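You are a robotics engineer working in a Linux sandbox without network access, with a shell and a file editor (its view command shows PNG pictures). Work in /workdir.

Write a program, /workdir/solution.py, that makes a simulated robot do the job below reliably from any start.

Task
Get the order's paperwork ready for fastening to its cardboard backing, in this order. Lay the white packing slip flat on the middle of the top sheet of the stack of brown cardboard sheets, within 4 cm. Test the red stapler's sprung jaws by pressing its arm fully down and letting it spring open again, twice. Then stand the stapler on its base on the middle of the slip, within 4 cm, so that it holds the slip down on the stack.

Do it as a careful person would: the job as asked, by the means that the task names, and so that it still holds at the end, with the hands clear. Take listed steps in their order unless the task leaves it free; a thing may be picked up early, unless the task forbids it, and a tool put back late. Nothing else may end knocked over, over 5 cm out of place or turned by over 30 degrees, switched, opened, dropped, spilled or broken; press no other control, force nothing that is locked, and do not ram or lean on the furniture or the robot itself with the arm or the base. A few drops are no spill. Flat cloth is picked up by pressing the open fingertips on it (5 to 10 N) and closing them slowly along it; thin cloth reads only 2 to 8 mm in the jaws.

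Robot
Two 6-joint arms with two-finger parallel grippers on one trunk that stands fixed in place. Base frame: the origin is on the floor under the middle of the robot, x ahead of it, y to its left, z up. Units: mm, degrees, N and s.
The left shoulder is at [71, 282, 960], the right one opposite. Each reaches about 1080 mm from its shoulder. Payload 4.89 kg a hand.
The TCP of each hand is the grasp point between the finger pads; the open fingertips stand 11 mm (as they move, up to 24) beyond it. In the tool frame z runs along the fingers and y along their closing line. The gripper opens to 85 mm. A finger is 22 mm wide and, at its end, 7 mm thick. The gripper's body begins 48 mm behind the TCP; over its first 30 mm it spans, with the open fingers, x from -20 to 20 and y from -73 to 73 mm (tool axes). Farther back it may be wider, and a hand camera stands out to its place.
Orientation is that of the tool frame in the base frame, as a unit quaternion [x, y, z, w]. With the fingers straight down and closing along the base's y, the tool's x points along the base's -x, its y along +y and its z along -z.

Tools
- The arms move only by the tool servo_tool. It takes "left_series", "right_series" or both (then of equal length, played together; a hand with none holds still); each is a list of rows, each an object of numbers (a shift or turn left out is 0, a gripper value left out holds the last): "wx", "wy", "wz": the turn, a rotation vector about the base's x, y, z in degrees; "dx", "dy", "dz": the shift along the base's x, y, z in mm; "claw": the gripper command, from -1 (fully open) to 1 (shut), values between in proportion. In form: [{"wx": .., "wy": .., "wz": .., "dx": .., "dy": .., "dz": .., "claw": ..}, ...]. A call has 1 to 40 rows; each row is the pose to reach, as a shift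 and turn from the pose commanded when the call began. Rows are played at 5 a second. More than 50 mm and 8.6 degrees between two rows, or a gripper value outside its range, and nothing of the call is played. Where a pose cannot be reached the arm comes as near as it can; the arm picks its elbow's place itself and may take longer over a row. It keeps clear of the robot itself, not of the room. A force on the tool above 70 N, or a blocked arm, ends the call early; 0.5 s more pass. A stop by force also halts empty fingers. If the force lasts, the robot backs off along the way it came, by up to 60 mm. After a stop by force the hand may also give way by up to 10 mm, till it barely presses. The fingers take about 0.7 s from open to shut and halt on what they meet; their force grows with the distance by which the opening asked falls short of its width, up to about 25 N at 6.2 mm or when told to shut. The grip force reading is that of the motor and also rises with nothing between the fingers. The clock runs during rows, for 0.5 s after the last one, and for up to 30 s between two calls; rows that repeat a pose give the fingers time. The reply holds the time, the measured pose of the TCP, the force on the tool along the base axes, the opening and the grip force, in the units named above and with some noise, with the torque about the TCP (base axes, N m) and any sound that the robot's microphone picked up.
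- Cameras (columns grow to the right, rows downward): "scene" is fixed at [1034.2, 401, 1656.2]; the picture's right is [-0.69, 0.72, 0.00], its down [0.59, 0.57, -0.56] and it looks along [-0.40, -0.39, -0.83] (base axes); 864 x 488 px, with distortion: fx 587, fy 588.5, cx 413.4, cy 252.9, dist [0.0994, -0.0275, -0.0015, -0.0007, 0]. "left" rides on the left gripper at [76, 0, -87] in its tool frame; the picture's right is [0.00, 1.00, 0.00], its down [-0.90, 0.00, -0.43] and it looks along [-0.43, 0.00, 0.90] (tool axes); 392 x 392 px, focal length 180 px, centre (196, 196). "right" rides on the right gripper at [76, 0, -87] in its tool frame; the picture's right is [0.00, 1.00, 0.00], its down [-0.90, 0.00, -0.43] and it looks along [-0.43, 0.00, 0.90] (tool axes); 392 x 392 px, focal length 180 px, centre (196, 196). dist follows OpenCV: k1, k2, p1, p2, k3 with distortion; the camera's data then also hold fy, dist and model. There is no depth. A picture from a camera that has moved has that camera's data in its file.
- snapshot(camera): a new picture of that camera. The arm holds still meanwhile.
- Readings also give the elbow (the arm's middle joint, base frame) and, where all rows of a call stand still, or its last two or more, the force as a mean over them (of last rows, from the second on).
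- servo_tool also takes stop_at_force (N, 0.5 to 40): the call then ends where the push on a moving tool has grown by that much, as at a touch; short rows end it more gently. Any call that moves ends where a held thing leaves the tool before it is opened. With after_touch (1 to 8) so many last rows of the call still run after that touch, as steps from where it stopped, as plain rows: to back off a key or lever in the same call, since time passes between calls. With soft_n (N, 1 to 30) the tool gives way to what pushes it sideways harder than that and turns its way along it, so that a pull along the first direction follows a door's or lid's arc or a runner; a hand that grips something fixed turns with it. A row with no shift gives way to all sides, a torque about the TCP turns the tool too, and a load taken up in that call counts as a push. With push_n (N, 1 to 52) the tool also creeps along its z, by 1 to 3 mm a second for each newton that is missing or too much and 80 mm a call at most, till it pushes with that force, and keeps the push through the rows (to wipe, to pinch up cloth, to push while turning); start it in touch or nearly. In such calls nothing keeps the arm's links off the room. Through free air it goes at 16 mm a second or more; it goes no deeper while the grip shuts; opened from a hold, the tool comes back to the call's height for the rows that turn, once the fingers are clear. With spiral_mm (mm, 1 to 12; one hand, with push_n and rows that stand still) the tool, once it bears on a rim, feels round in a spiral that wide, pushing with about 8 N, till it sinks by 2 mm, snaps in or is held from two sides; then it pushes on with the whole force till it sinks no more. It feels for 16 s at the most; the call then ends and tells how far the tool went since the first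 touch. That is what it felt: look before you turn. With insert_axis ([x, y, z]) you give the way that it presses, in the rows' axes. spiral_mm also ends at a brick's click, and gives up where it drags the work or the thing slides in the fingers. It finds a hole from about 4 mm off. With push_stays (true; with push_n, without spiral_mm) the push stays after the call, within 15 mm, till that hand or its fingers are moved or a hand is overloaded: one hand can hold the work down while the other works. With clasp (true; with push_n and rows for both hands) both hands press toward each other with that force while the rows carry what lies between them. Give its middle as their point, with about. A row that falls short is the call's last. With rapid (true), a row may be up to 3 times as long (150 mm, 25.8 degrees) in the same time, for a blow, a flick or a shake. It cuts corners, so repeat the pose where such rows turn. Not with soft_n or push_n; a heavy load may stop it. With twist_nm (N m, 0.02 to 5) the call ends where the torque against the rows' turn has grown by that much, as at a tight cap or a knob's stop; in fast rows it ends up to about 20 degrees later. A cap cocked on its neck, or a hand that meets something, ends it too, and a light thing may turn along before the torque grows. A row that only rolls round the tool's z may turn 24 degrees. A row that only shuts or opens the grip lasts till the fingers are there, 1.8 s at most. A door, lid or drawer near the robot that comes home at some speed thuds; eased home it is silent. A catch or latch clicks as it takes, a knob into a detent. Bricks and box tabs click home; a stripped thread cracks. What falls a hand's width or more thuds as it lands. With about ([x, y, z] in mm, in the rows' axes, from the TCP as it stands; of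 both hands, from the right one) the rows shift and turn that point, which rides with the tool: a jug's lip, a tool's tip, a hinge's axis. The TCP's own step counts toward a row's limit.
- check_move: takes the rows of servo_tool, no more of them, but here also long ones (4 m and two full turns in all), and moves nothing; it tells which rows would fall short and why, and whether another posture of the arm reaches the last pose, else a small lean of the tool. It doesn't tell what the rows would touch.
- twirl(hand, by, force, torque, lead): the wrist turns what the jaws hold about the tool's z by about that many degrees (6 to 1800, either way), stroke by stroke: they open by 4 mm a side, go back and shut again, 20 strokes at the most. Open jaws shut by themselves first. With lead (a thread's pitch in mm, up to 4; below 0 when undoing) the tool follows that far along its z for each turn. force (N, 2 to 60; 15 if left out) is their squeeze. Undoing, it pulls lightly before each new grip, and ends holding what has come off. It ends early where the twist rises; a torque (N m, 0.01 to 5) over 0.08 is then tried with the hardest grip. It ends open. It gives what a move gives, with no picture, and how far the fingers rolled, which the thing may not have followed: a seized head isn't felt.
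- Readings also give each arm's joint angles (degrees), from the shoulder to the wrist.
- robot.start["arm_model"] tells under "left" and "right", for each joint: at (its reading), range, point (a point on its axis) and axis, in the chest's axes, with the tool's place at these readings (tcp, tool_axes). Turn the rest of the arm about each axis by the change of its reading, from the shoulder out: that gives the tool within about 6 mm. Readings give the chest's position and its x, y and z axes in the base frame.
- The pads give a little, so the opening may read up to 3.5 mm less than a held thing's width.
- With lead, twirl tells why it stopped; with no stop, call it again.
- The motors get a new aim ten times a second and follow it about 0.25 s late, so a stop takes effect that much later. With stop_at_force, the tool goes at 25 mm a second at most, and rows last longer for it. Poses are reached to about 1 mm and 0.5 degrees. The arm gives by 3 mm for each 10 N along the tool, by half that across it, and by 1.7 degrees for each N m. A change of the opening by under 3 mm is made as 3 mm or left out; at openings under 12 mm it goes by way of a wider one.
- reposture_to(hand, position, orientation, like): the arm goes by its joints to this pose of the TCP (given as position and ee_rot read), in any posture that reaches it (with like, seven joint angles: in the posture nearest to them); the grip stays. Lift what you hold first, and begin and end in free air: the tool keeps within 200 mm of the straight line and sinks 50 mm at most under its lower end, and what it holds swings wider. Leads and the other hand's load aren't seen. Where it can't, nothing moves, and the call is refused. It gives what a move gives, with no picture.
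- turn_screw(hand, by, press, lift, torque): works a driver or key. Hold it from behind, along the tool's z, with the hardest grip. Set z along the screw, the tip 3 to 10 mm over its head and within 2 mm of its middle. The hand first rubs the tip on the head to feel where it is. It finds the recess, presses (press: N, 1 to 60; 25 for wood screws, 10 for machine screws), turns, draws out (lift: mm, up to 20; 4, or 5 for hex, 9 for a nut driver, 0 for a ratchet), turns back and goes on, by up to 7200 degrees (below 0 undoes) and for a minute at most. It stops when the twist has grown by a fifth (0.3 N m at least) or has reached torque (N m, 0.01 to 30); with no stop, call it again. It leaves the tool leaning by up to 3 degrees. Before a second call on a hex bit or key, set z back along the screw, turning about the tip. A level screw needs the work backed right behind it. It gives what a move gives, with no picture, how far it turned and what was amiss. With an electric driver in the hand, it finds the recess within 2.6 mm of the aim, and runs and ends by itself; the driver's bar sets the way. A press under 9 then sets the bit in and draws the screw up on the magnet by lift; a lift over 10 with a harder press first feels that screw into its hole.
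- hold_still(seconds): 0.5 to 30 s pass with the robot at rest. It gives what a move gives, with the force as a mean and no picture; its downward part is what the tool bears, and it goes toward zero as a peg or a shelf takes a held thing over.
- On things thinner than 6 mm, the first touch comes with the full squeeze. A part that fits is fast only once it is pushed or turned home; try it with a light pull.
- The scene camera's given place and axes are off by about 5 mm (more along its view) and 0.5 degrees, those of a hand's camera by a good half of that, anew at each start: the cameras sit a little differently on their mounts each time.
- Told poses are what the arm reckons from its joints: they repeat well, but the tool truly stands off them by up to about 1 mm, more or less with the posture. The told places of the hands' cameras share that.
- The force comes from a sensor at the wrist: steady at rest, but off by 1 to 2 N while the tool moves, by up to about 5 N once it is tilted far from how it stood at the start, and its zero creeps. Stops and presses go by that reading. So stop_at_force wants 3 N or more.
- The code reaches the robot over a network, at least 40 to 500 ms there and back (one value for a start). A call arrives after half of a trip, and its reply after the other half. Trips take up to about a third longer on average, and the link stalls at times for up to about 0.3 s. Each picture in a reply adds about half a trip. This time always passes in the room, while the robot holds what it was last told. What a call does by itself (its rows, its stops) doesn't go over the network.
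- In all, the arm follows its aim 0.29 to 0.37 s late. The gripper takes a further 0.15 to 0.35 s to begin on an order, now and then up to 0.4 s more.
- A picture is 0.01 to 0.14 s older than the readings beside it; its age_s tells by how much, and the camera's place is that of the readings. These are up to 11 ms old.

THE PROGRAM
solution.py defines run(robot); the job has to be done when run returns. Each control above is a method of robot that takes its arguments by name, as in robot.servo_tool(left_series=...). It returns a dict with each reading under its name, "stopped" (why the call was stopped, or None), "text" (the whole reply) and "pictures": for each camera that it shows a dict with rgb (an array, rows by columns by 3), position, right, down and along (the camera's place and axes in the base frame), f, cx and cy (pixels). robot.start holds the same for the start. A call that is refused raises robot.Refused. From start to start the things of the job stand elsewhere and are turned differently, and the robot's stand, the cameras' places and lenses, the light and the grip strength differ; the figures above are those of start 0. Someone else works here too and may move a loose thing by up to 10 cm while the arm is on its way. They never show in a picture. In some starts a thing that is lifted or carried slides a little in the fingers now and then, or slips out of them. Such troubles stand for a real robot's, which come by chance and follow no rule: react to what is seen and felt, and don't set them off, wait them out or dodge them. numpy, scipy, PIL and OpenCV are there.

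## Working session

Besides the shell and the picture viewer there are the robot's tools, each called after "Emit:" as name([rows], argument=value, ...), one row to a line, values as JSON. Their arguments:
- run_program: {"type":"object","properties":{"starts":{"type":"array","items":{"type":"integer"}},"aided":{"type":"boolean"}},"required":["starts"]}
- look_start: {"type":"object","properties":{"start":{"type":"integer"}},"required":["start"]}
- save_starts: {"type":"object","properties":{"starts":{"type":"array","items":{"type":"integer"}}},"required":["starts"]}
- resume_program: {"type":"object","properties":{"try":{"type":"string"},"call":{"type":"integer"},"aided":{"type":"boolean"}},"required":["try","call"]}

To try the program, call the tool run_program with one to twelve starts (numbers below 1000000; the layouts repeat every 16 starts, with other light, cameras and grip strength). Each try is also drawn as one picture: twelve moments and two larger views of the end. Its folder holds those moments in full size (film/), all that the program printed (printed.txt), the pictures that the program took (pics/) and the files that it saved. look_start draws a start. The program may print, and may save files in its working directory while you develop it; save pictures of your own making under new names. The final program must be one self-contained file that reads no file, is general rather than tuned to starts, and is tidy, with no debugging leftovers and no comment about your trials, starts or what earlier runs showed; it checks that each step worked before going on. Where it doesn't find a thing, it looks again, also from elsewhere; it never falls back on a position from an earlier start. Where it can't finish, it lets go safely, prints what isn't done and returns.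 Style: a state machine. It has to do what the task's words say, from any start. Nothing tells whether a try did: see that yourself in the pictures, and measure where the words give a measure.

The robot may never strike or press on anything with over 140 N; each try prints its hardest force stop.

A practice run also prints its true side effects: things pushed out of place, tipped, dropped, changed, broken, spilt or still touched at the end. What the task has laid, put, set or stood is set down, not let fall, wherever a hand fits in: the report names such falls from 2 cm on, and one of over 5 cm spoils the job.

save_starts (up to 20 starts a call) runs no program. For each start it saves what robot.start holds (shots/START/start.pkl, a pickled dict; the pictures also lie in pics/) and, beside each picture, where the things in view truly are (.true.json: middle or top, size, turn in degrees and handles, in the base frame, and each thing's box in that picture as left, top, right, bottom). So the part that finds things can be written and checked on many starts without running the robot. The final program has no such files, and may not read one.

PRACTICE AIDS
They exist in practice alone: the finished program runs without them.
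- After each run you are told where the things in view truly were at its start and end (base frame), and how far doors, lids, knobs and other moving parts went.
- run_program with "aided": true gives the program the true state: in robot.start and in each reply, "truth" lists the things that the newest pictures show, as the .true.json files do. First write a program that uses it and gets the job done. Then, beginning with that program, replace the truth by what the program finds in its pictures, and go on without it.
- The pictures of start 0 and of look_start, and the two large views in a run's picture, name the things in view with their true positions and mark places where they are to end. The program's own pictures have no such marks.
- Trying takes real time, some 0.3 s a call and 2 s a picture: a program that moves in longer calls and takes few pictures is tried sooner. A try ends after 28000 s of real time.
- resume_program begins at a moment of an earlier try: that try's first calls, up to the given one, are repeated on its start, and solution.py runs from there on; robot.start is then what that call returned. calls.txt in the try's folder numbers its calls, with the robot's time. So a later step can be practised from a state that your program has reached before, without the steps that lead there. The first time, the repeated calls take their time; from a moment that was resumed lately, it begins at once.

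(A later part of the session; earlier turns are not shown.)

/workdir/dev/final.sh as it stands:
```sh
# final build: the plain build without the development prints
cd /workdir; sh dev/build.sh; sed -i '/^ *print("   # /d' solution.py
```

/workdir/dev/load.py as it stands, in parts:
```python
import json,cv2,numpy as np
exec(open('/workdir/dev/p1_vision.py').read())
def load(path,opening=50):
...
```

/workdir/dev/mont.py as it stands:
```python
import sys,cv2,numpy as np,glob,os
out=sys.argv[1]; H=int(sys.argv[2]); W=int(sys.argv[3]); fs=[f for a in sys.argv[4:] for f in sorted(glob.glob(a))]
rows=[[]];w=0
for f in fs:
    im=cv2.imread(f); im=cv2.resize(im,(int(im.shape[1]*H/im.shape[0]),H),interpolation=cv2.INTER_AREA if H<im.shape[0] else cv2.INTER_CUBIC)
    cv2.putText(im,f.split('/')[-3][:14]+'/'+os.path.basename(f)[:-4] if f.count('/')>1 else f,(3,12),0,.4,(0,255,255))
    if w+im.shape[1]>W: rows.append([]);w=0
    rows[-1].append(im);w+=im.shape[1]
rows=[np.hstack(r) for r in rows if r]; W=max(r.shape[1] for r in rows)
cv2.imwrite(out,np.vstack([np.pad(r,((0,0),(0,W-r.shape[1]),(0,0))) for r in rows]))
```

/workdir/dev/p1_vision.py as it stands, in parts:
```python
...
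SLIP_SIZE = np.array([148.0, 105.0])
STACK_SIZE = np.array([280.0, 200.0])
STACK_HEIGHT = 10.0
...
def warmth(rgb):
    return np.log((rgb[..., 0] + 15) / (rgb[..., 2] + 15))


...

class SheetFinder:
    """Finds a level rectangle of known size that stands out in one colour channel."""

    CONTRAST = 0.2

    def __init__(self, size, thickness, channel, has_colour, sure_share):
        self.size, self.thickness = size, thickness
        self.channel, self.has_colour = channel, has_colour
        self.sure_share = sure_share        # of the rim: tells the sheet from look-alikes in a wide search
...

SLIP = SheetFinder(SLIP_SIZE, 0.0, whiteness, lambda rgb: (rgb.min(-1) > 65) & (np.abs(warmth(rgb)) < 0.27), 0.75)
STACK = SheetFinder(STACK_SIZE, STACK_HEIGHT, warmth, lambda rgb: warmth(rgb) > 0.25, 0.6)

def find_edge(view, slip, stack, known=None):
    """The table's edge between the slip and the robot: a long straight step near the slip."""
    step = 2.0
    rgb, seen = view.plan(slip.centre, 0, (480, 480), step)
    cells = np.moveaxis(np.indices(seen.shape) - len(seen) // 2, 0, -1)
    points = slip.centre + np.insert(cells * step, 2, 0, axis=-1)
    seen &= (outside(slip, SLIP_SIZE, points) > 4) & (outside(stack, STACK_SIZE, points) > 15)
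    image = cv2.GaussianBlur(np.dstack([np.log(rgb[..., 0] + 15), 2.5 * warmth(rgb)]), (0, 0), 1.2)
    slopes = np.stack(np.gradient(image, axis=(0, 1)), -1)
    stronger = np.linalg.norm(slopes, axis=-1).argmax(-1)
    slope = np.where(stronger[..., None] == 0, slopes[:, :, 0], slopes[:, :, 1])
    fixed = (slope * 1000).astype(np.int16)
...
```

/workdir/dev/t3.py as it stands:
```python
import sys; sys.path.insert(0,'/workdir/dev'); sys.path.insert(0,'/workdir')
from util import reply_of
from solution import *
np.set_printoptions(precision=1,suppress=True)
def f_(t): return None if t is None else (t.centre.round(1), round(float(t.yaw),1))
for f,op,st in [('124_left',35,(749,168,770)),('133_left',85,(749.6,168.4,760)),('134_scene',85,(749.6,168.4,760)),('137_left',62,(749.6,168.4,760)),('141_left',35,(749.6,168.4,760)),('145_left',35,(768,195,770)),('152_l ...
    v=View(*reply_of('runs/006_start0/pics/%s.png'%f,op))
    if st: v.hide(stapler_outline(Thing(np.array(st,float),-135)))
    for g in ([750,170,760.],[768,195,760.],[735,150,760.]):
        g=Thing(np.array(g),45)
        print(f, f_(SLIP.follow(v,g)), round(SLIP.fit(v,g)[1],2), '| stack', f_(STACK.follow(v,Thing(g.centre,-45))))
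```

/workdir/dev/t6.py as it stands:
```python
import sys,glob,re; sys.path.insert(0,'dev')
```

```bash
cd /workdir; python3 - <<'E'
def rep(p,a,b):
    s=open(p).read(); assert s.count(a)==1,a; open(p,'w').write(s.replace(a,b))
p='dev/p1_vision.py'
s=open(p).read(); i=s.index('SLIP = SheetFinder'); j=s.index('\n\n\ndef find_edge')
s=s[:i]+'''SLIP = SheetFinder(SLIP_SIZE, 0.0, whiteness, is_white, 0.75)
STACK = SheetFinder(STACK_SIZE, STACK_HEIGHT, warmth, is_brown, 0.6)'''+s[j:]
open(p,'w').write(s)
rep(p,'''class SheetFinder:''','''def is_white(rgb):
    return (rgb.min(-1) > 65) & (-0.42 < warmth(rgb)) & (warmth(rgb) < 0.28)


def is_brown(rgb):
    return warmth(rgb) > 0.18


class SheetFinder:''')
E
OMP_NUM_THREADS=1 OPENBLAS_NUM_THREADS=1 timeout 250 python3 /tmp/t6.py | cut -c1-110;  OMP_NUM_THREADS=1 OPENBLAS_NUM_THREADS=1 timeout 300 python3 /tmp/t3.py | grep new
sh dev/final.sh; python3 -m py_compile solution.py && echo ok; rm -rf __pycache__; awk 'length>120{print FNR": "length}' solution.py; cp solution.py dev/final_v3.py; md5sum solution.py
```

```text
start slipshare err stackshare err misfit err yaw n warmstack warmslip white
[[  0.8    1.16   0.64   1.37   0.1    1.19   0.01   1.     0.27  -0.2  138.  ]
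 [  0.96   3.32   0.79   2.29   0.12   2.92   0.03   1.     0.41  -0.07 150.12]
 [  1.     9.03   1.     8.45   0.19   7.44   0.35   1.     0.5    0.03 170.02]
 [  1.    20.83   1.    18.63   0.4   16.58   1.02   1.     0.59   0.1  202.6 ]
 [  1.    26.92   1.    23.78   0.75  21.79   2.43   1.     0.65   0.17 230.68]]
[900017.        0.8       4.01      1.        8.79      0.19      9.61      0.56      1.        0.52     -0.03
[900043.        1.       11.79      0.64     10.44      0.36     12.4       0.39      1.        0.52      0.02
hand new 123 none 0 err [2.64 5.3  6.17 6.53] share [0.8  0.83 0.86]
scene new 217 none 19 err [0.27 1.58 4.2  6.61] share [0.63 0.8  0.99]
ok
b928c349d79b4da8e8ab6e8d77416430  solution.py
```

Emit:
run_program(starts=[208,209,210,211,212,213,214,215,216,217,218,219])

```text
start 208: the program ran to its end; ended at 170 s after 119 calls; force stops 0; side effects: none; picture: runs/033_start208/film.png
truly, at the start (base frame, mm): packing slip middle [438.0, 198.0, 750.0], turned 45.0 degrees; cardboard sheet middle [750.0, 170.0, 757.0], turned -45.0 degrees; stapler arm middle [924.0, -60.0, 791.0], turned to -0.0 degrees (shut 0.0, open 9.0); stapler middle [925.0, -61.0, 766.0], turned 116.0 degrees; cardboard sheet middle [750.0, 170.0, 752.0], turned -45.0 degrees
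truly, at the end (base frame, mm): packing slip middle [751.0, 168.0, 760.0], turned 46.0 degrees; cardboard sheet middle [750.0, 170.0, 757.0], turned -45.0 degrees; stapler arm middle [761.0, 164.0, 801.0], turned to -0.0 degrees (shut 0.0, open 9.0); stapler middle [760.0, 163.0, 776.0], turned 45.0 degrees
truly, parts that move: stapler arm turns from 0 (shut) to 9 (open) degrees: -0 at the start, -0 to 9 on the way, -0 at the end; tape dispenser guard turns from 10 (shut) to 80 (open) degrees: 0 at the start, 0 to 0 on the way, 0 at the end; order carton back flap turns from 0 (shut) to 125 (open) degrees: 104 at the start, 104 to 104 on the way, 104 at the end; order carton right flap turns from 0 (shut) to 125 (open) degrees: 110 at the start, 110 to 110 on the way, 110 at the end; order carton front flap turns from 0 (shut) to 125 (open) degrees: 100 at the start, 100 to 100 on the way, 100 at the end; order carton left flap turns from 0 (shut) to 125 (open) degrees: 97 at the start, 97 to 97 on the way, 97 at the end; tape dispenser roller turns from 0 (shut) to 360 (open) degrees: -0 at the start, -0 to -0 on the way, -0 at the end
   0.0 s  survey
  10.1 s  plan_slip
  10.1 s  slide_slip
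  38.1 s  take_slip
  51.4 s  lay_slip
  74.1 s  review
slip 2 mm from the stack's middle, stapler 290 mm from the slip's
  78.6 s  test_stapler
the stapler's arm went down by 17 mm to its stop
the stapler's arm went down by 16 mm to its stop
 125.2 s  take_stapler
 142.9 s  carry_stapler
 161.2 s  review
slip 1 mm from the stack's middle, stapler 9 mm from the slip's
 166.1 s  finish
done: the slip lies on the stack, and the tested stapler stands on it

start 209: the program ran to its end; ended at 287 s after 185 calls; force stops 0; side effects: none; picture: runs/033_start209/film.png
truly, at the start (base frame, mm): packing slip middle [438.0, 57.0, 750.0], turned 45.0 degrees; cardboard sheet middle [750.0, 28.0, 757.0], turned -45.0 degrees; stapler arm middle [933.0, -131.0, 791.0], turned to -0.0 degrees (shut 0.0, open 9.0); stapler middle [933.0, -129.0, 766.0], turned -63.0 degrees; spent tape roll middle [851.0, 354.0, 769.0], turned 22.0 degrees; tape dispenser guard middle [845.0, 410.0, 776.0], turned to 0.0 degrees (shut 10.0, open 80.0); tape dispenser middle [882.0, 387.0, 775.0], turned -45.0 degrees; tape dispenser roller middle [916.0, 412.0, 775.0], turned to -0.0 degrees (shut 0.0, open 360.0); cardboard sheet middle [750.0, 28.0, 752.0], turned -45.0 degrees
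truly, at the end (base frame, mm): packing slip middle [739.0, 26.0, 760.0], turned 45.0 degrees; cardboard sheet middle [737.0, 34.0, 757.0], turned -44.0 degrees; stapler arm middle [738.0, 25.0, 801.0], turned to -0.0 degrees (shut 0.0, open 9.0); stapler middle [739.0, 26.0, 776.0], turned -135.0 degrees
truly, parts that move: stapler arm turns from 0 (shut) to 9 (open) degrees: -0 at the start, -0 to 9 on the way, -0 at the end; tape dispenser guard turns from 10 (shut) to 80 (open) degrees: 0 at the start, 0 to 0 on the way, 0 at the end; tape dispenser roller turns from 0 (shut) to 360 (open) degrees: -0 at the start, -0 to -0 on the way, -0 at the end; order carton back flap turns from 0 (shut) to 125 (open) degrees: 104 at the start, 104 to 104 on the way, 104 at the end; order carton right flap turns from 0 (shut) to 125 (open) degrees: 110 at the start, 110 to 110 on the way, 110 at the end
   0.0 s  survey
  13.2 s  plan_slip
  13.2 s  slide_slip
  96.3 s  take_slip
 112.3 s  lay_slip
 137.7 s  review
slip 4 mm from the stack's middle, stapler 235 mm from the slip's
 142.7 s  test_stapler
setback: the stapler's arm is not up under the fingertips
 163.9 s  recover
 166.4 s  review
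slip 4 mm from the stack's middle, stapler 238 mm from the slip's
 171.4 s  test_stapler
the stapler's arm went down by 13 mm to its stop
the stapler's arm went down by 14 mm to its stop
 219.0 s  take_stapler
 230.6 s  carry_stapler
setback: the right hand did not get where it should: stopped in row 5 (right hand): the held thing left the tool; the commanded pose is now the measured one
 238.3 s  recover
 240.7 s  review
slip 3 mm from the stack's middle, stapler 158 mm from the slip's
 243.2 s  take_stapler
 256.5 s  carry_stapler
 278.3 s  review
slip 8 mm from the stack's middle, stapler 0 mm from the slip's
 280.2 s  finish
done: the slip lies on the stack, and the tested stapler stands on it

start 210: the program ran to its end; ended at 248 s after 152 calls; force stops 0; side effects: none; picture: runs/033_start210/film.png
truly, at the start (base frame, mm): packing slip middle [474.0, 92.0, 750.0], turned 45.0 degrees; cardboard sheet middle [785.0, 64.0, 757.0], turned -45.0 degrees; stapler arm middle [953.0, -123.0, 791.0], turned to -0.0 degrees (shut 0.0, open 9.0); stapler middle [954.0, -124.0, 766.0], turned 145.0 degrees; cardboard sheet middle [785.0, 64.0, 752.0], turned -45.0 degrees
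truly, at the end (base frame, mm): packing slip middle [795.0, 79.0, 760.0], turned 44.0 degrees; cardboard sheet middle [785.0, 64.0, 757.0], turned -45.0 degrees; stapler arm middle [796.0, 80.0, 801.0], turned to -0.0 degrees (shut 0.0, open 9.0); stapler middle [797.0, 81.0, 776.0], turned -135.0 degrees
truly, parts that move: stapler arm turns from 0 (shut) to 9 (open) degrees: -0 at the start, -0 to 9 on the way, -0 at the end; tape dispenser guard turns from 10 (shut) to 80 (open) degrees: 0 at the start, 0 to 0 on the way, 0 at the end; order carton back flap turns from 0 (shut) to 125 (open) degrees: 104 at the start, 104 to 104 on the way, 104 at the end; order carton left flap turns from 0 (shut) to 125 (open) degrees: 97 at the start, 97 to 97 on the way, 97 at the end; order carton right flap turns from 0 (shut) to 125 (open) degrees: 110 at the start, 110 to 110 on the way, 110 at the end; order carton front flap turns from 0 (shut) to 125 (open) degrees: 100 at the start, 100 to 100 on the way, 100 at the end; tape dispenser roller turns from 0 (shut) to 360 (open) degrees: -0 at the start, -0 to -0 on the way, -0 at the end
   0.0 s  survey
  13.4 s  plan_slip
  13.4 s  slide_slip
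  73.5 s  take_slip
  89.6 s  lay_slip
 114.5 s  review
slip 19 mm from the stack's middle, stapler 257 mm from the slip's
 119.6 s  test_stapler
the stapler's arm went down by 16 mm to its stop
the stapler's arm went down by 16 mm to its stop
 177.9 s  take_stapler
 189.8 s  carry_stapler
setback: the right hand did not get where it should: stopped in row 4 (right hand): the held thing left the tool; the commanded pose is now the measured one
 194.6 s  recover
 197.0 s  review
slip 19 mm from the stack's middle, stapler 248 mm from the slip's
 202.2 s  take_stapler
 216.2 s  carry_stapler
 238.8 s  review
slip 18 mm from the stack's middle, stapler 5 mm from the slip's
 240.8 s  finish
done: the slip lies on the stack, and the tested stapler stands on it

start 211: the program ran to its end; ended at 212 s after 158 calls; force stops 0; side effects: none; picture: runs/033_start211/film.png
truly, at the start (base frame, mm): packing slip middle [438.0, 57.0, 750.0], turned 45.0 degrees; cardboard sheet middle [750.0, 29.0, 757.0], turned -45.0 degrees; stapler arm middle [942.0, -188.0, 791.0], turned to -0.0 degrees (shut 0.0, open 9.0); stapler middle [942.0, -186.0, 766.0], turned -83.0 degrees; cardboard sheet middle [750.0, 29.0, 752.0], turned -45.0 degrees; spent tape roll middle [851.0, 354.0, 769.0], turned 23.0 degrees
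truly, at the end (base frame, mm): packing slip middle [753.0, 25.0, 760.0], turned 44.0 degrees; cardboard sheet middle [750.0, 29.0, 757.0], turned -45.0 degrees; stapler arm middle [749.0, 26.0, 801.0], turned to -0.0 degrees (shut 0.0, open 9.0); stapler middle [750.0, 27.0, 776.0], turned -135.0 degrees
truly, parts that move: stapler arm turns from 0 (shut) to 9 (open) degrees: -0 at the start, -0 to 9 on the way, -0 at the end; tape dispenser guard turns from 10 (shut) to 80 (open) degrees: 0 at the start, 0 to 0 on the way, 0 at the end
   0.0 s  survey
  11.4 s  plan_slip
  11.4 s  slide_slip
  83.2 s  take_slip
  97.8 s  lay_slip
 120.7 s  review
slip 3 mm from the stack's middle, stapler 291 mm from the slip's
 125.4 s  test_stapler
the stapler's arm went down by 15 mm to its stop
the stapler's arm went down by 15 mm to its stop
 175.3 s  take_stapler
 184.9 s  carry_stapler
 204.3 s  review
slip 4 mm from the stack's middle, stapler 4 mm from the slip's
 205.8 s  finish
done: the slip lies on the stack, and the tested stapler stands on it

start 212: the program ran to its end; ended at 192 s after 154 calls; force stops 0; side effects: none; picture: runs/033_start212/film.png
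truly, at the start (base frame, mm): packing slip middle [438.0, 127.0, 750.0], turned 45.0 degrees; cardboard sheet middle [750.0, 99.0, 757.0], turned -45.0 degrees; stapler arm middle [932.0, -118.0, 791.0], turned to -0.0 degrees (shut 0.0, open 9.0); stapler middle [933.0, -117.0, 766.0], turned -100.0 degrees; spent tape roll middle [851.0, 425.0, 769.0], turned 22.0 degrees; cardboard sheet middle [750.0, 99.0, 752.0], turned -45.0 degrees; tape dispenser guard middle [845.0, 481.0, 776.0], turned to 0.0 degrees (shut 10.0, open 80.0); tape dispenser middle [882.0, 458.0, 775.0], turned -45.0 degrees; tape dispenser roller middle [916.0, 483.0, 775.0], turned to -0.0 degrees (shut 0.0, open 360.0); new tape roll middle [989.0, 303.0, 767.0], turned -37.0 degrees
truly, at the end (base frame, mm): packing slip middle [760.0, 108.0, 760.0], turned 44.0 degrees; cardboard sheet middle [750.0, 99.0, 757.0], turned -45.0 degrees; stapler arm middle [761.0, 105.0, 801.0], turned to -0.0 degrees (shut 0.0, open 9.0); stapler middle [762.0, 106.0, 776.0], turned -136.0 degrees
truly, parts that move: stapler arm turns from 0 (shut) to 9 (open) degrees: -0 at the start, -0 to 9 on the way, -0 at the end; tape dispenser guard turns from 10 (shut) to 80 (open) degrees: 0 at the start, 0 to 0 on the way, 0 at the end; tape dispenser roller turns from 0 (shut) to 360 (open) degrees: -0 at the start, -0 to -0 on the way, -0 at the end
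   0.0 s  survey
  10.7 s  plan_slip
  10.7 s  slide_slip
  57.5 s  take_slip
  57.5 s  plan_slip
  57.5 s  slide_slip
  71.9 s  take_slip
  85.7 s  lay_slip
 106.7 s  review
slip 13 mm from the stack's middle, stapler 280 mm from the slip's
 111.2 s  test_stapler
the stapler's arm went down by 16 mm to its stop
the stapler's arm went down by 16 mm to its stop
 157.0 s  take_stapler
 166.1 s  carry_stapler
 184.6 s  review
slip 13 mm from the stack's middle, stapler 2 mm from the slip's
 186.2 s  finish
done: the slip lies on the stack, and the tested stapler stands on it

start 213: the program ran to its end; ended at 257 s after 155 calls; force stops 0; side effects: none; picture: runs/033_start213/film.png
truly, at the start (base frame, mm): packing slip middle [509.0, 198.0, 750.0], turned 45.0 degrees; cardboard sheet middle [820.0, 170.0, 757.0], turned -45.0 degrees; stapler arm middle [1032.0, -60.0, 791.0], turned to -0.0 degrees (shut 0.0, open 9.0); stapler middle [1030.0, -60.0, 766.0], turned 4.0 degrees; cardboard sheet middle [820.0, 170.0, 752.0], turned -45.0 degrees
truly, at the end (base frame, mm): packing slip middle [827.0, 175.0, 760.0], turned 45.0 degrees; cardboard sheet middle [820.0, 170.0, 757.0], turned -45.0 degrees; stapler arm middle [828.0, 177.0, 801.0], turned to -0.0 degrees (shut 0.0, open 9.0); stapler middle [827.0, 176.0, 776.0], turned 45.0 degrees
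truly, parts that move: stapler arm turns from 0 (shut) to 9 (open) degrees: -0 at the start, -0 to 9 on the way, -0 at the end; tape dispenser guard turns from 10 (shut) to 80 (open) degrees: 0 at the start, 0 to 0 on the way, 0 at the end; order carton back flap turns from 0 (shut) to 125 (open) degrees: 104 at the start, 104 to 104 on the way, 104 at the end; order carton left flap turns from 0 (shut) to 125 (open) degrees: 97 at the start, 97 to 97 on the way, 97 at the end; order carton right flap turns from 0 (shut) to 125 (open) degrees: 110 at the start, 110 to 110 on the way, 110 at the end; tape dispenser roller turns from 0 (shut) to 360 (open) degrees: -0 at the start, -0 to -0 on the way, -0 at the end
   0.0 s  survey
  12.5 s  plan_slip
  12.5 s  slide_slip
  46.6 s  take_slip
  61.9 s  lay_slip
  88.0 s  review
slip 4 mm from the stack's middle, stapler 313 mm from the slip's
  92.8 s  test_stapler
setback: the stapler's arm is not up under the fingertips
 114.0 s  recover
 116.3 s  review
slip 4 mm from the stack's middle, stapler 268 mm from the slip's
 119.4 s  test_stapler
the stapler's arm went down by 17 mm to its stop
the stapler's arm went down by 17 mm to its stop
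 168.2 s  take_stapler
 168.2 s  pull_stapler
setback: the stapler is not between the fingers
 177.5 s  recover
 180.3 s  review
slip 3 mm from the stack's middle, stapler 271 mm from the slip's
 183.6 s  take_stapler
 183.6 s  pull_stapler
 205.8 s  review
slip 4 mm from the stack's middle, stapler 259 mm from the slip's
 208.9 s  take_stapler
 221.7 s  carry_stapler
 247.9 s  review
slip 7 mm from the stack's middle, stapler 6 mm from the slip's
 250.4 s  finish
done: the slip lies on the stack, and the tested stapler stands on it

start 214: the program ran to its end; ended at 195 s after 147 calls; force stops 0; side effects: none; picture: runs/033_start214/film.png
truly, at the start (base frame, mm): packing slip middle [438.0, 57.0, 750.0], turned 45.0 degrees; cardboard sheet middle [750.0, 29.0, 757.0], turned -45.0 degrees; stapler arm middle [935.0, -159.0, 791.0], turned to -0.0 degrees (shut 0.0, open 9.0); stapler middle [936.0, -160.0, 766.0], turned 100.0 degrees; spent tape roll middle [851.0, 354.0, 769.0], turned 23.0 degrees; tape dispenser guard middle [845.0, 411.0, 776.0], turned to 0.0 degrees (shut 10.0, open 80.0); tape dispenser middle [882.0, 387.0, 775.0], turned -45.0 degrees; tape dispenser roller middle [916.0, 413.0, 775.0], turned to -0.0 degrees (shut 0.0, open 360.0); cardboard sheet middle [750.0, 29.0, 752.0], turned -45.0 degrees; new tape roll middle [989.0, 232.0, 767.0], turned -37.0 degrees
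truly, at the end (base frame, mm): packing slip middle [751.0, 26.0, 760.0], turned 44.0 degrees; cardboard sheet middle [750.0, 29.0, 757.0], turned -45.0 degrees; stapler arm middle [759.0, 30.0, 801.0], turned to -0.0 degrees (shut 0.0, open 9.0); stapler middle [758.0, 29.0, 776.0], turned 43.0 degrees
truly, parts that move: stapler arm turns from 0 (shut) to 9 (open) degrees: -0 at the start, -0 to 9 on the way, -0 at the end; tape dispenser guard turns from 10 (shut) to 80 (open) degrees: 0 at the start, 0 to 0 on the way, 0 at the end; tape dispenser roller turns from 0 (shut) to 360 (open) degrees: -0 at the start, -0 to -0 on the way, -0 at the end
   0.0 s  survey
  11.0 s  plan_slip
  11.0 s  slide_slip
  66.6 s  take_slip
  80.8 s  lay_slip
 103.5 s  review
slip 3 mm from the stack's middle, stapler 264 mm from the slip's
 108.2 s  test_stapler
the stapler's arm went down by 14 mm to its stop
the stapler's arm went down by 14 mm to its stop
 158.0 s  take_stapler
 168.0 s  carry_stapler
 187.4 s  review
slip 3 mm from the stack's middle, stapler 4 mm from the slip's
 189.5 s  finish
done: the slip lies on the stack, and the tested stapler stands on it

start 215: the program ran to its end; ended at 176 s after 125 calls; force stops 0; side effects: none; picture: runs/033_start215/film.png
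truly, at the start (base frame, mm): packing slip middle [474.0, 163.0, 750.0], turned 45.0 degrees; cardboard sheet middle [785.0, 134.0, 757.0], turned -45.0 degrees; stapler arm middle [953.0, -68.0, 791.0], turned to -0.0 degrees (shut 0.0, open 9.0); stapler middle [952.0, -67.0, 766.0], turned -47.0 degrees; cardboard sheet middle [785.0, 134.0, 752.0], turned -45.0 degrees; spent tape roll middle [886.0, 460.0, 769.0], turned 22.0 degrees; tape dispenser guard middle [880.0, 516.0, 776.0], turned to 0.0 degrees (shut 10.0, open 80.0); tape dispenser middle [917.0, 493.0, 775.0], turned -45.0 degrees; tape dispenser roller middle [951.0, 518.0, 775.0], turned to -0.0 degrees (shut 0.0, open 360.0); new tape roll middle [1025.0, 338.0, 767.0], turned -37.0 degrees
truly, at the end (base frame, mm): packing slip middle [788.0, 134.0, 760.0], turned 45.0 degrees; cardboard sheet middle [785.0, 134.0, 757.0], turned -45.0 degrees; stapler arm middle [788.0, 130.0, 801.0], turned to -0.0 degrees (shut 0.0, open 9.0); stapler middle [789.0, 131.0, 776.0], turned -135.0 degrees
truly, parts that move: stapler arm turns from 0 (shut) to 9 (open) degrees: -0 at the start, -0 to 9 on the way, -0 at the end; tape dispenser guard turns from 10 (shut) to 80 (open) degrees: 0 at the start, 0 to 0 on the way, 0 at the end; tape dispenser roller turns from 0 (shut) to 360 (open) degrees: -0 at the start, -0 to -0 on the way, -0 at the end; order carton back flap turns from 0 (shut) to 125 (open) degrees: 104 at the start, 104 to 104 on the way, 104 at the end; order carton left flap turns from 0 (shut) to 125 (open) degrees: 97 at the start, 97 to 97 on the way, 97 at the end; order carton right flap turns from 0 (shut) to 125 (open) degrees: 110 at the start, 110 to 110 on the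 way, 110 at the end
   0.0 s  survey
  11.0 s  plan_slip
  11.0 s  slide_slip
  54.8 s  take_slip
  68.7 s  lay_slip
  91.5 s  review
slip 2 mm from the stack's middle, stapler 260 mm from the slip's
  96.0 s  test_stapler
the stapler's arm went down by 15 mm to its stop
the stapler's arm went down by 16 mm to its stop
 137.0 s  take_stapler
 146.5 s  carry_stapler
 166.0 s  review
slip 1 mm from the stack's middle, stapler 4 mm from the slip's
 171.0 s  finish
done: the slip lies on the stack, and the tested stapler stands on it

start 216: the program ran to its end; ended at 164 s after 116 calls; force stops 0; side effects: none; picture: runs/033_start216/film.png
truly, at the start (base frame, mm): packing slip middle [474.0, 163.0, 750.0], turned 45.0 degrees; cardboard sheet middle [785.0, 134.0, 757.0], turned -45.0 degrees; stapler arm middle [943.0, -93.0, 791.0], turned to -0.0 degrees (shut 0.0, open 9.0); stapler middle [942.0, -93.0, 766.0], turned 7.0 degrees; cardboard sheet middle [785.0, 134.0, 752.0], turned -45.0 degrees
truly, at the end (base frame, mm): packing slip middle [787.0, 133.0, 760.0], turned 45.0 degrees; cardboard sheet middle [785.0, 134.0, 757.0], turned -45.0 degrees; stapler arm middle [793.0, 139.0, 801.0], turned to -0.0 degrees (shut 0.0, open 9.0); stapler middle [792.0, 138.0, 776.0], turned 45.0 degrees
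truly, parts that move: stapler arm turns from 0 (shut) to 9 (open) degrees: -0 at the start, -0 to 9 on the way, -0 at the end; tape dispenser guard turns from 10 (shut) to 80 (open) degrees: 0 at the start, 0 to 0 on the way, 0 at the end; order carton back flap turns from 0 (shut) to 125 (open) degrees: 104 at the start, 104 to 104 on the way, 104 at the end; order carton right flap turns from 0 (shut) to 125 (open) degrees: 110 at the start, 110 to 110 on the way, 110 at the end; tape dispenser roller turns from 0 (shut) to 360 (open) degrees: -0 at the start, -0 to -0 on the way, -0 at the end
   0.0 s  survey
  11.3 s  plan_slip
  11.3 s  slide_slip
  42.0 s  take_slip
  56.0 s  lay_slip
  78.3 s  review
slip 3 mm from the stack's middle, stapler 274 mm from the slip's
  82.9 s  test_stapler
the stapler's arm went down by 16 mm to its stop
the stapler's arm went down by 16 mm to its stop
 129.3 s  take_stapler
 138.7 s  carry_stapler
 156.0 s  review
slip 2 mm from the stack's middle, stapler 3 mm from the slip's
 158.0 s  finish
done: the slip lies on the stack, and the tested stapler stands on it

start 217: the program ran to its end; ended at 236 s after 163 calls; force stops 0; side effects: none; picture: runs/033_start217/film.png
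truly, at the start (base frame, mm): packing slip middle [403.0, 92.0, 750.0], turned 45.0 degrees; cardboard sheet middle [714.0, 64.0, 757.0], turned -45.0 degrees; stapler arm middle [886.0, -142.0, 791.0], turned to -0.0 degrees (shut 0.0, open 9.0); stapler middle [887.0, -142.0, 766.0], turned -170.0 degrees; spent tape roll middle [815.0, 389.0, 769.0], turned 22.0 degrees; cardboard sheet middle [714.0, 64.0, 752.0], turned -45.0 degrees; tape dispenser guard middle [810.0, 446.0, 776.0], turned to 0.0 degrees (shut 10.0, open 80.0); tape dispenser middle [846.0, 422.0, 775.0], turned -45.0 degrees
truly, at the end (base frame, mm): packing slip middle [716.0, 61.0, 760.0], turned 44.0 degrees; cardboard sheet middle [714.0, 64.0, 757.0], turned -45.0 degrees; stapler arm middle [720.0, 55.0, 801.0], turned to -0.0 degrees (shut 0.0, open 9.0); stapler middle [721.0, 56.0, 776.0], turned -136.0 degrees
truly, parts that move: stapler arm turns from 0 (shut) to 9 (open) degrees: -0 at the start, -0 to 9 on the way, -0 at the end; tape dispenser guard turns from 10 (shut) to 80 (open) degrees: 0 at the start, 0 to 0 on the way, 0 at the end; order carton back flap turns from 0 (shut) to 125 (open) degrees: 104 at the start, 104 to 104 on the way, 104 at the end; order carton right flap turns from 0 (shut) to 125 (open) degrees: 110 at the start, 110 to 110 on the way, 110 at the end
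   0.0 s  survey
  12.7 s  plan_slip
  12.7 s  slide_slip
  96.6 s  take_slip
 112.4 s  lay_slip
 136.9 s  review
slip 3 mm from the stack's middle, stapler 269 mm from the slip's
 141.8 s  test_stapler
the stapler's arm went down by 14 mm to its stop
the stapler's arm went down by 14 mm to its stop
 195.0 s  take_stapler
 205.5 s  carry_stapler
 226.8 s  review
slip 3 mm from the stack's middle, stapler 7 mm from the slip's
 229.2 s  finish
done: the slip lies on the stack, and the tested stapler stands on it

start 218: the program ran to its end; ended at 167 s after 136 calls; force stops 0; side effects: none; picture: runs/033_start218/film.png
truly, at the start (base frame, mm): packing slip middle [403.0, 163.0, 750.0], turned 45.0 degrees; cardboard sheet middle [714.0, 134.0, 757.0], turned -45.0 degrees; stapler arm middle [853.0, -6.0, 791.0], turned to -0.0 degrees (shut 0.0, open 9.0); stapler middle [854.0, -6.0, 766.0], turned -149.0 degrees; cardboard sheet middle [714.0, 134.0, 752.0], turned -45.0 degrees; spent tape roll middle [815.0, 460.0, 769.0], turned 22.0 degrees; tape dispenser guard middle [810.0, 516.0, 776.0], turned to 0.0 degrees (shut 10.0, open 80.0); tape dispenser middle [846.0, 493.0, 775.0], turned -45.0 degrees; tape dispenser roller middle [880.0, 518.0, 775.0], turned to -0.0 degrees (shut 0.0, open 360.0); new tape roll middle [954.0, 338.0, 767.0], turned -37.0 degrees
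truly, at the end (base frame, mm): packing slip middle [706.0, 150.0, 760.0], turned 45.0 degrees; cardboard sheet middle [715.0, 135.0, 757.0], turned -45.0 degrees; stapler arm middle [703.0, 143.0, 801.0], turned to -0.0 degrees (shut 0.0, open 9.0); stapler middle [703.0, 144.0, 776.0], turned -135.0 degrees
truly, parts that move: stapler arm turns from 0 (shut) to 9 (open) degrees: -0 at the start, -0 to 9 on the way, -0 at the end; tape dispenser guard turns from 10 (shut) to 80 (open) degrees: 0 at the start, 0 to 0 on the way, 0 at the end; tape dispenser roller turns from 0 (shut) to 360 (open) degrees: -0 at the start, -0 to -0 on the way, -0 at the end
   0.0 s  survey
  12.6 s  plan_slip
  12.6 s  slide_slip
  45.2 s  take_slip
  58.9 s  lay_slip
  83.3 s  review
slip 18 mm from the stack's middle, stapler 214 mm from the slip's
  87.8 s  test_stapler
the stapler's arm went down by 15 mm to its stop
the stapler's arm went down by 15 mm to its stop
 133.1 s  take_stapler
 142.5 s  carry_stapler
 159.2 s  review
slip 18 mm from the stack's middle, stapler 4 mm from the slip's
 161.1 s  finish
done: the slip lies on the stack, and the tested stapler stands on it

start 219: the program ran to its end; ended at 212 s after 150 calls; force stops 0; side effects: none; picture: runs/033_start219/film.png
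truly, at the start (base frame, mm): packing slip middle [438.0, 57.0, 750.0], turned 45.0 degrees; cardboard sheet middle [750.0, 28.0, 757.0], turned -45.0 degrees; stapler arm middle [917.0, -173.0, 791.0], turned to -0.0 degrees (shut 0.0, open 9.0); stapler middle [917.0, -175.0, 766.0], turned 104.0 degrees; cardboard sheet middle [750.0, 28.0, 752.0], turned -45.0 degrees
truly, at the end (base frame, mm): packing slip middle [760.0, 27.0, 760.0], turned 45.0 degrees; cardboard sheet middle [750.0, 28.0, 757.0], turned -45.0 degrees; stapler arm middle [768.0, 30.0, 801.0], turned to -0.0 degrees (shut 0.0, open 9.0); stapler middle [767.0, 29.0, 776.0], turned 44.0 degrees
truly, parts that move: stapler arm turns from 0 (shut) to 9 (open) degrees: -0 at the start, -0 to 9 on the way, -0 at the end; tape dispenser guard turns from 10 (shut) to 80 (open) degrees: 0 at the start, 0 to 0 on the way, 0 at the end; tape dispenser roller turns from 0 (shut) to 360 (open) degrees: -0 at the start, -0 to -0 on the way, -0 at the end
   0.0 s  survey
  11.7 s  plan_slip
  11.7 s  slide_slip
  80.7 s  take_slip
  95.8 s  lay_slip
 118.1 s  review
slip 9 mm from the stack's middle, stapler 255 mm from the slip's
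 122.8 s  test_stapler
the stapler's arm went down by 13 mm to its stop
the stapler's arm went down by 14 mm to its stop
 174.0 s  take_stapler
 183.5 s  carry_stapler
 203.3 s  review
slip 10 mm from the stack's middle, stapler 5 mm from the slip's
 205.4 s  finish
done: the slip lies on the stack, and the tested stapler stands on it
```

```bash
cd /workdir; cmp solution.py dev/final_v3.py && echo same; python3 dev/mont.py /tmp/m.png 210 1500 'runs/033_start209/film/0[7-9]*' 'runs/033_start209/film/1*' 'runs/033_start213/film/0[5-9]*' 'runs/033_start213/film/1*'
```

```text
same
```

View /tmp/m.png

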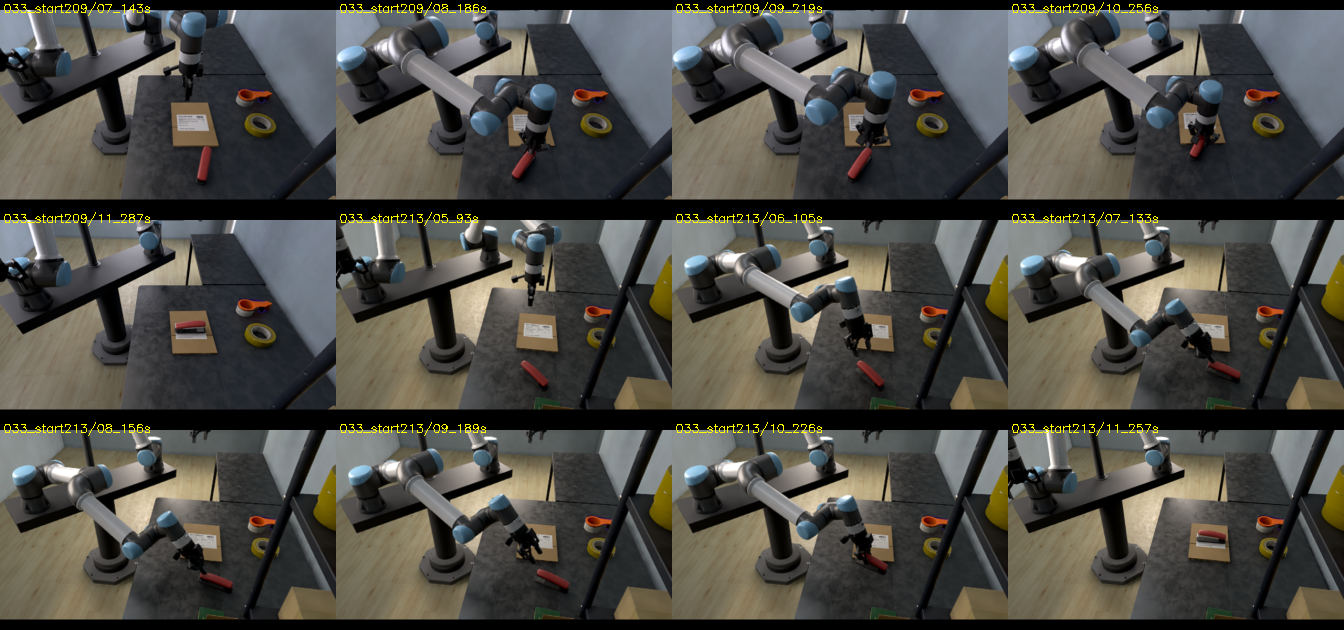

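```bash
cd /workdir && md5sum solution.py dev/final_v3.py && python3 -m py_compile solution.py && echo compiles && wc -l solution.py && grep -nE "open\(|pickle|truth|imwrite|\.save\(" solution.py; ls runs | tail -3
```

```text
b928c349d79b4da8e8ab6e8d77416430  solution.py
b928c349d79b4da8e8ab6e8d77416430  dev/final_v3.py
compiles
1412 solution.py
033_start217
033_start218
033_start219
```

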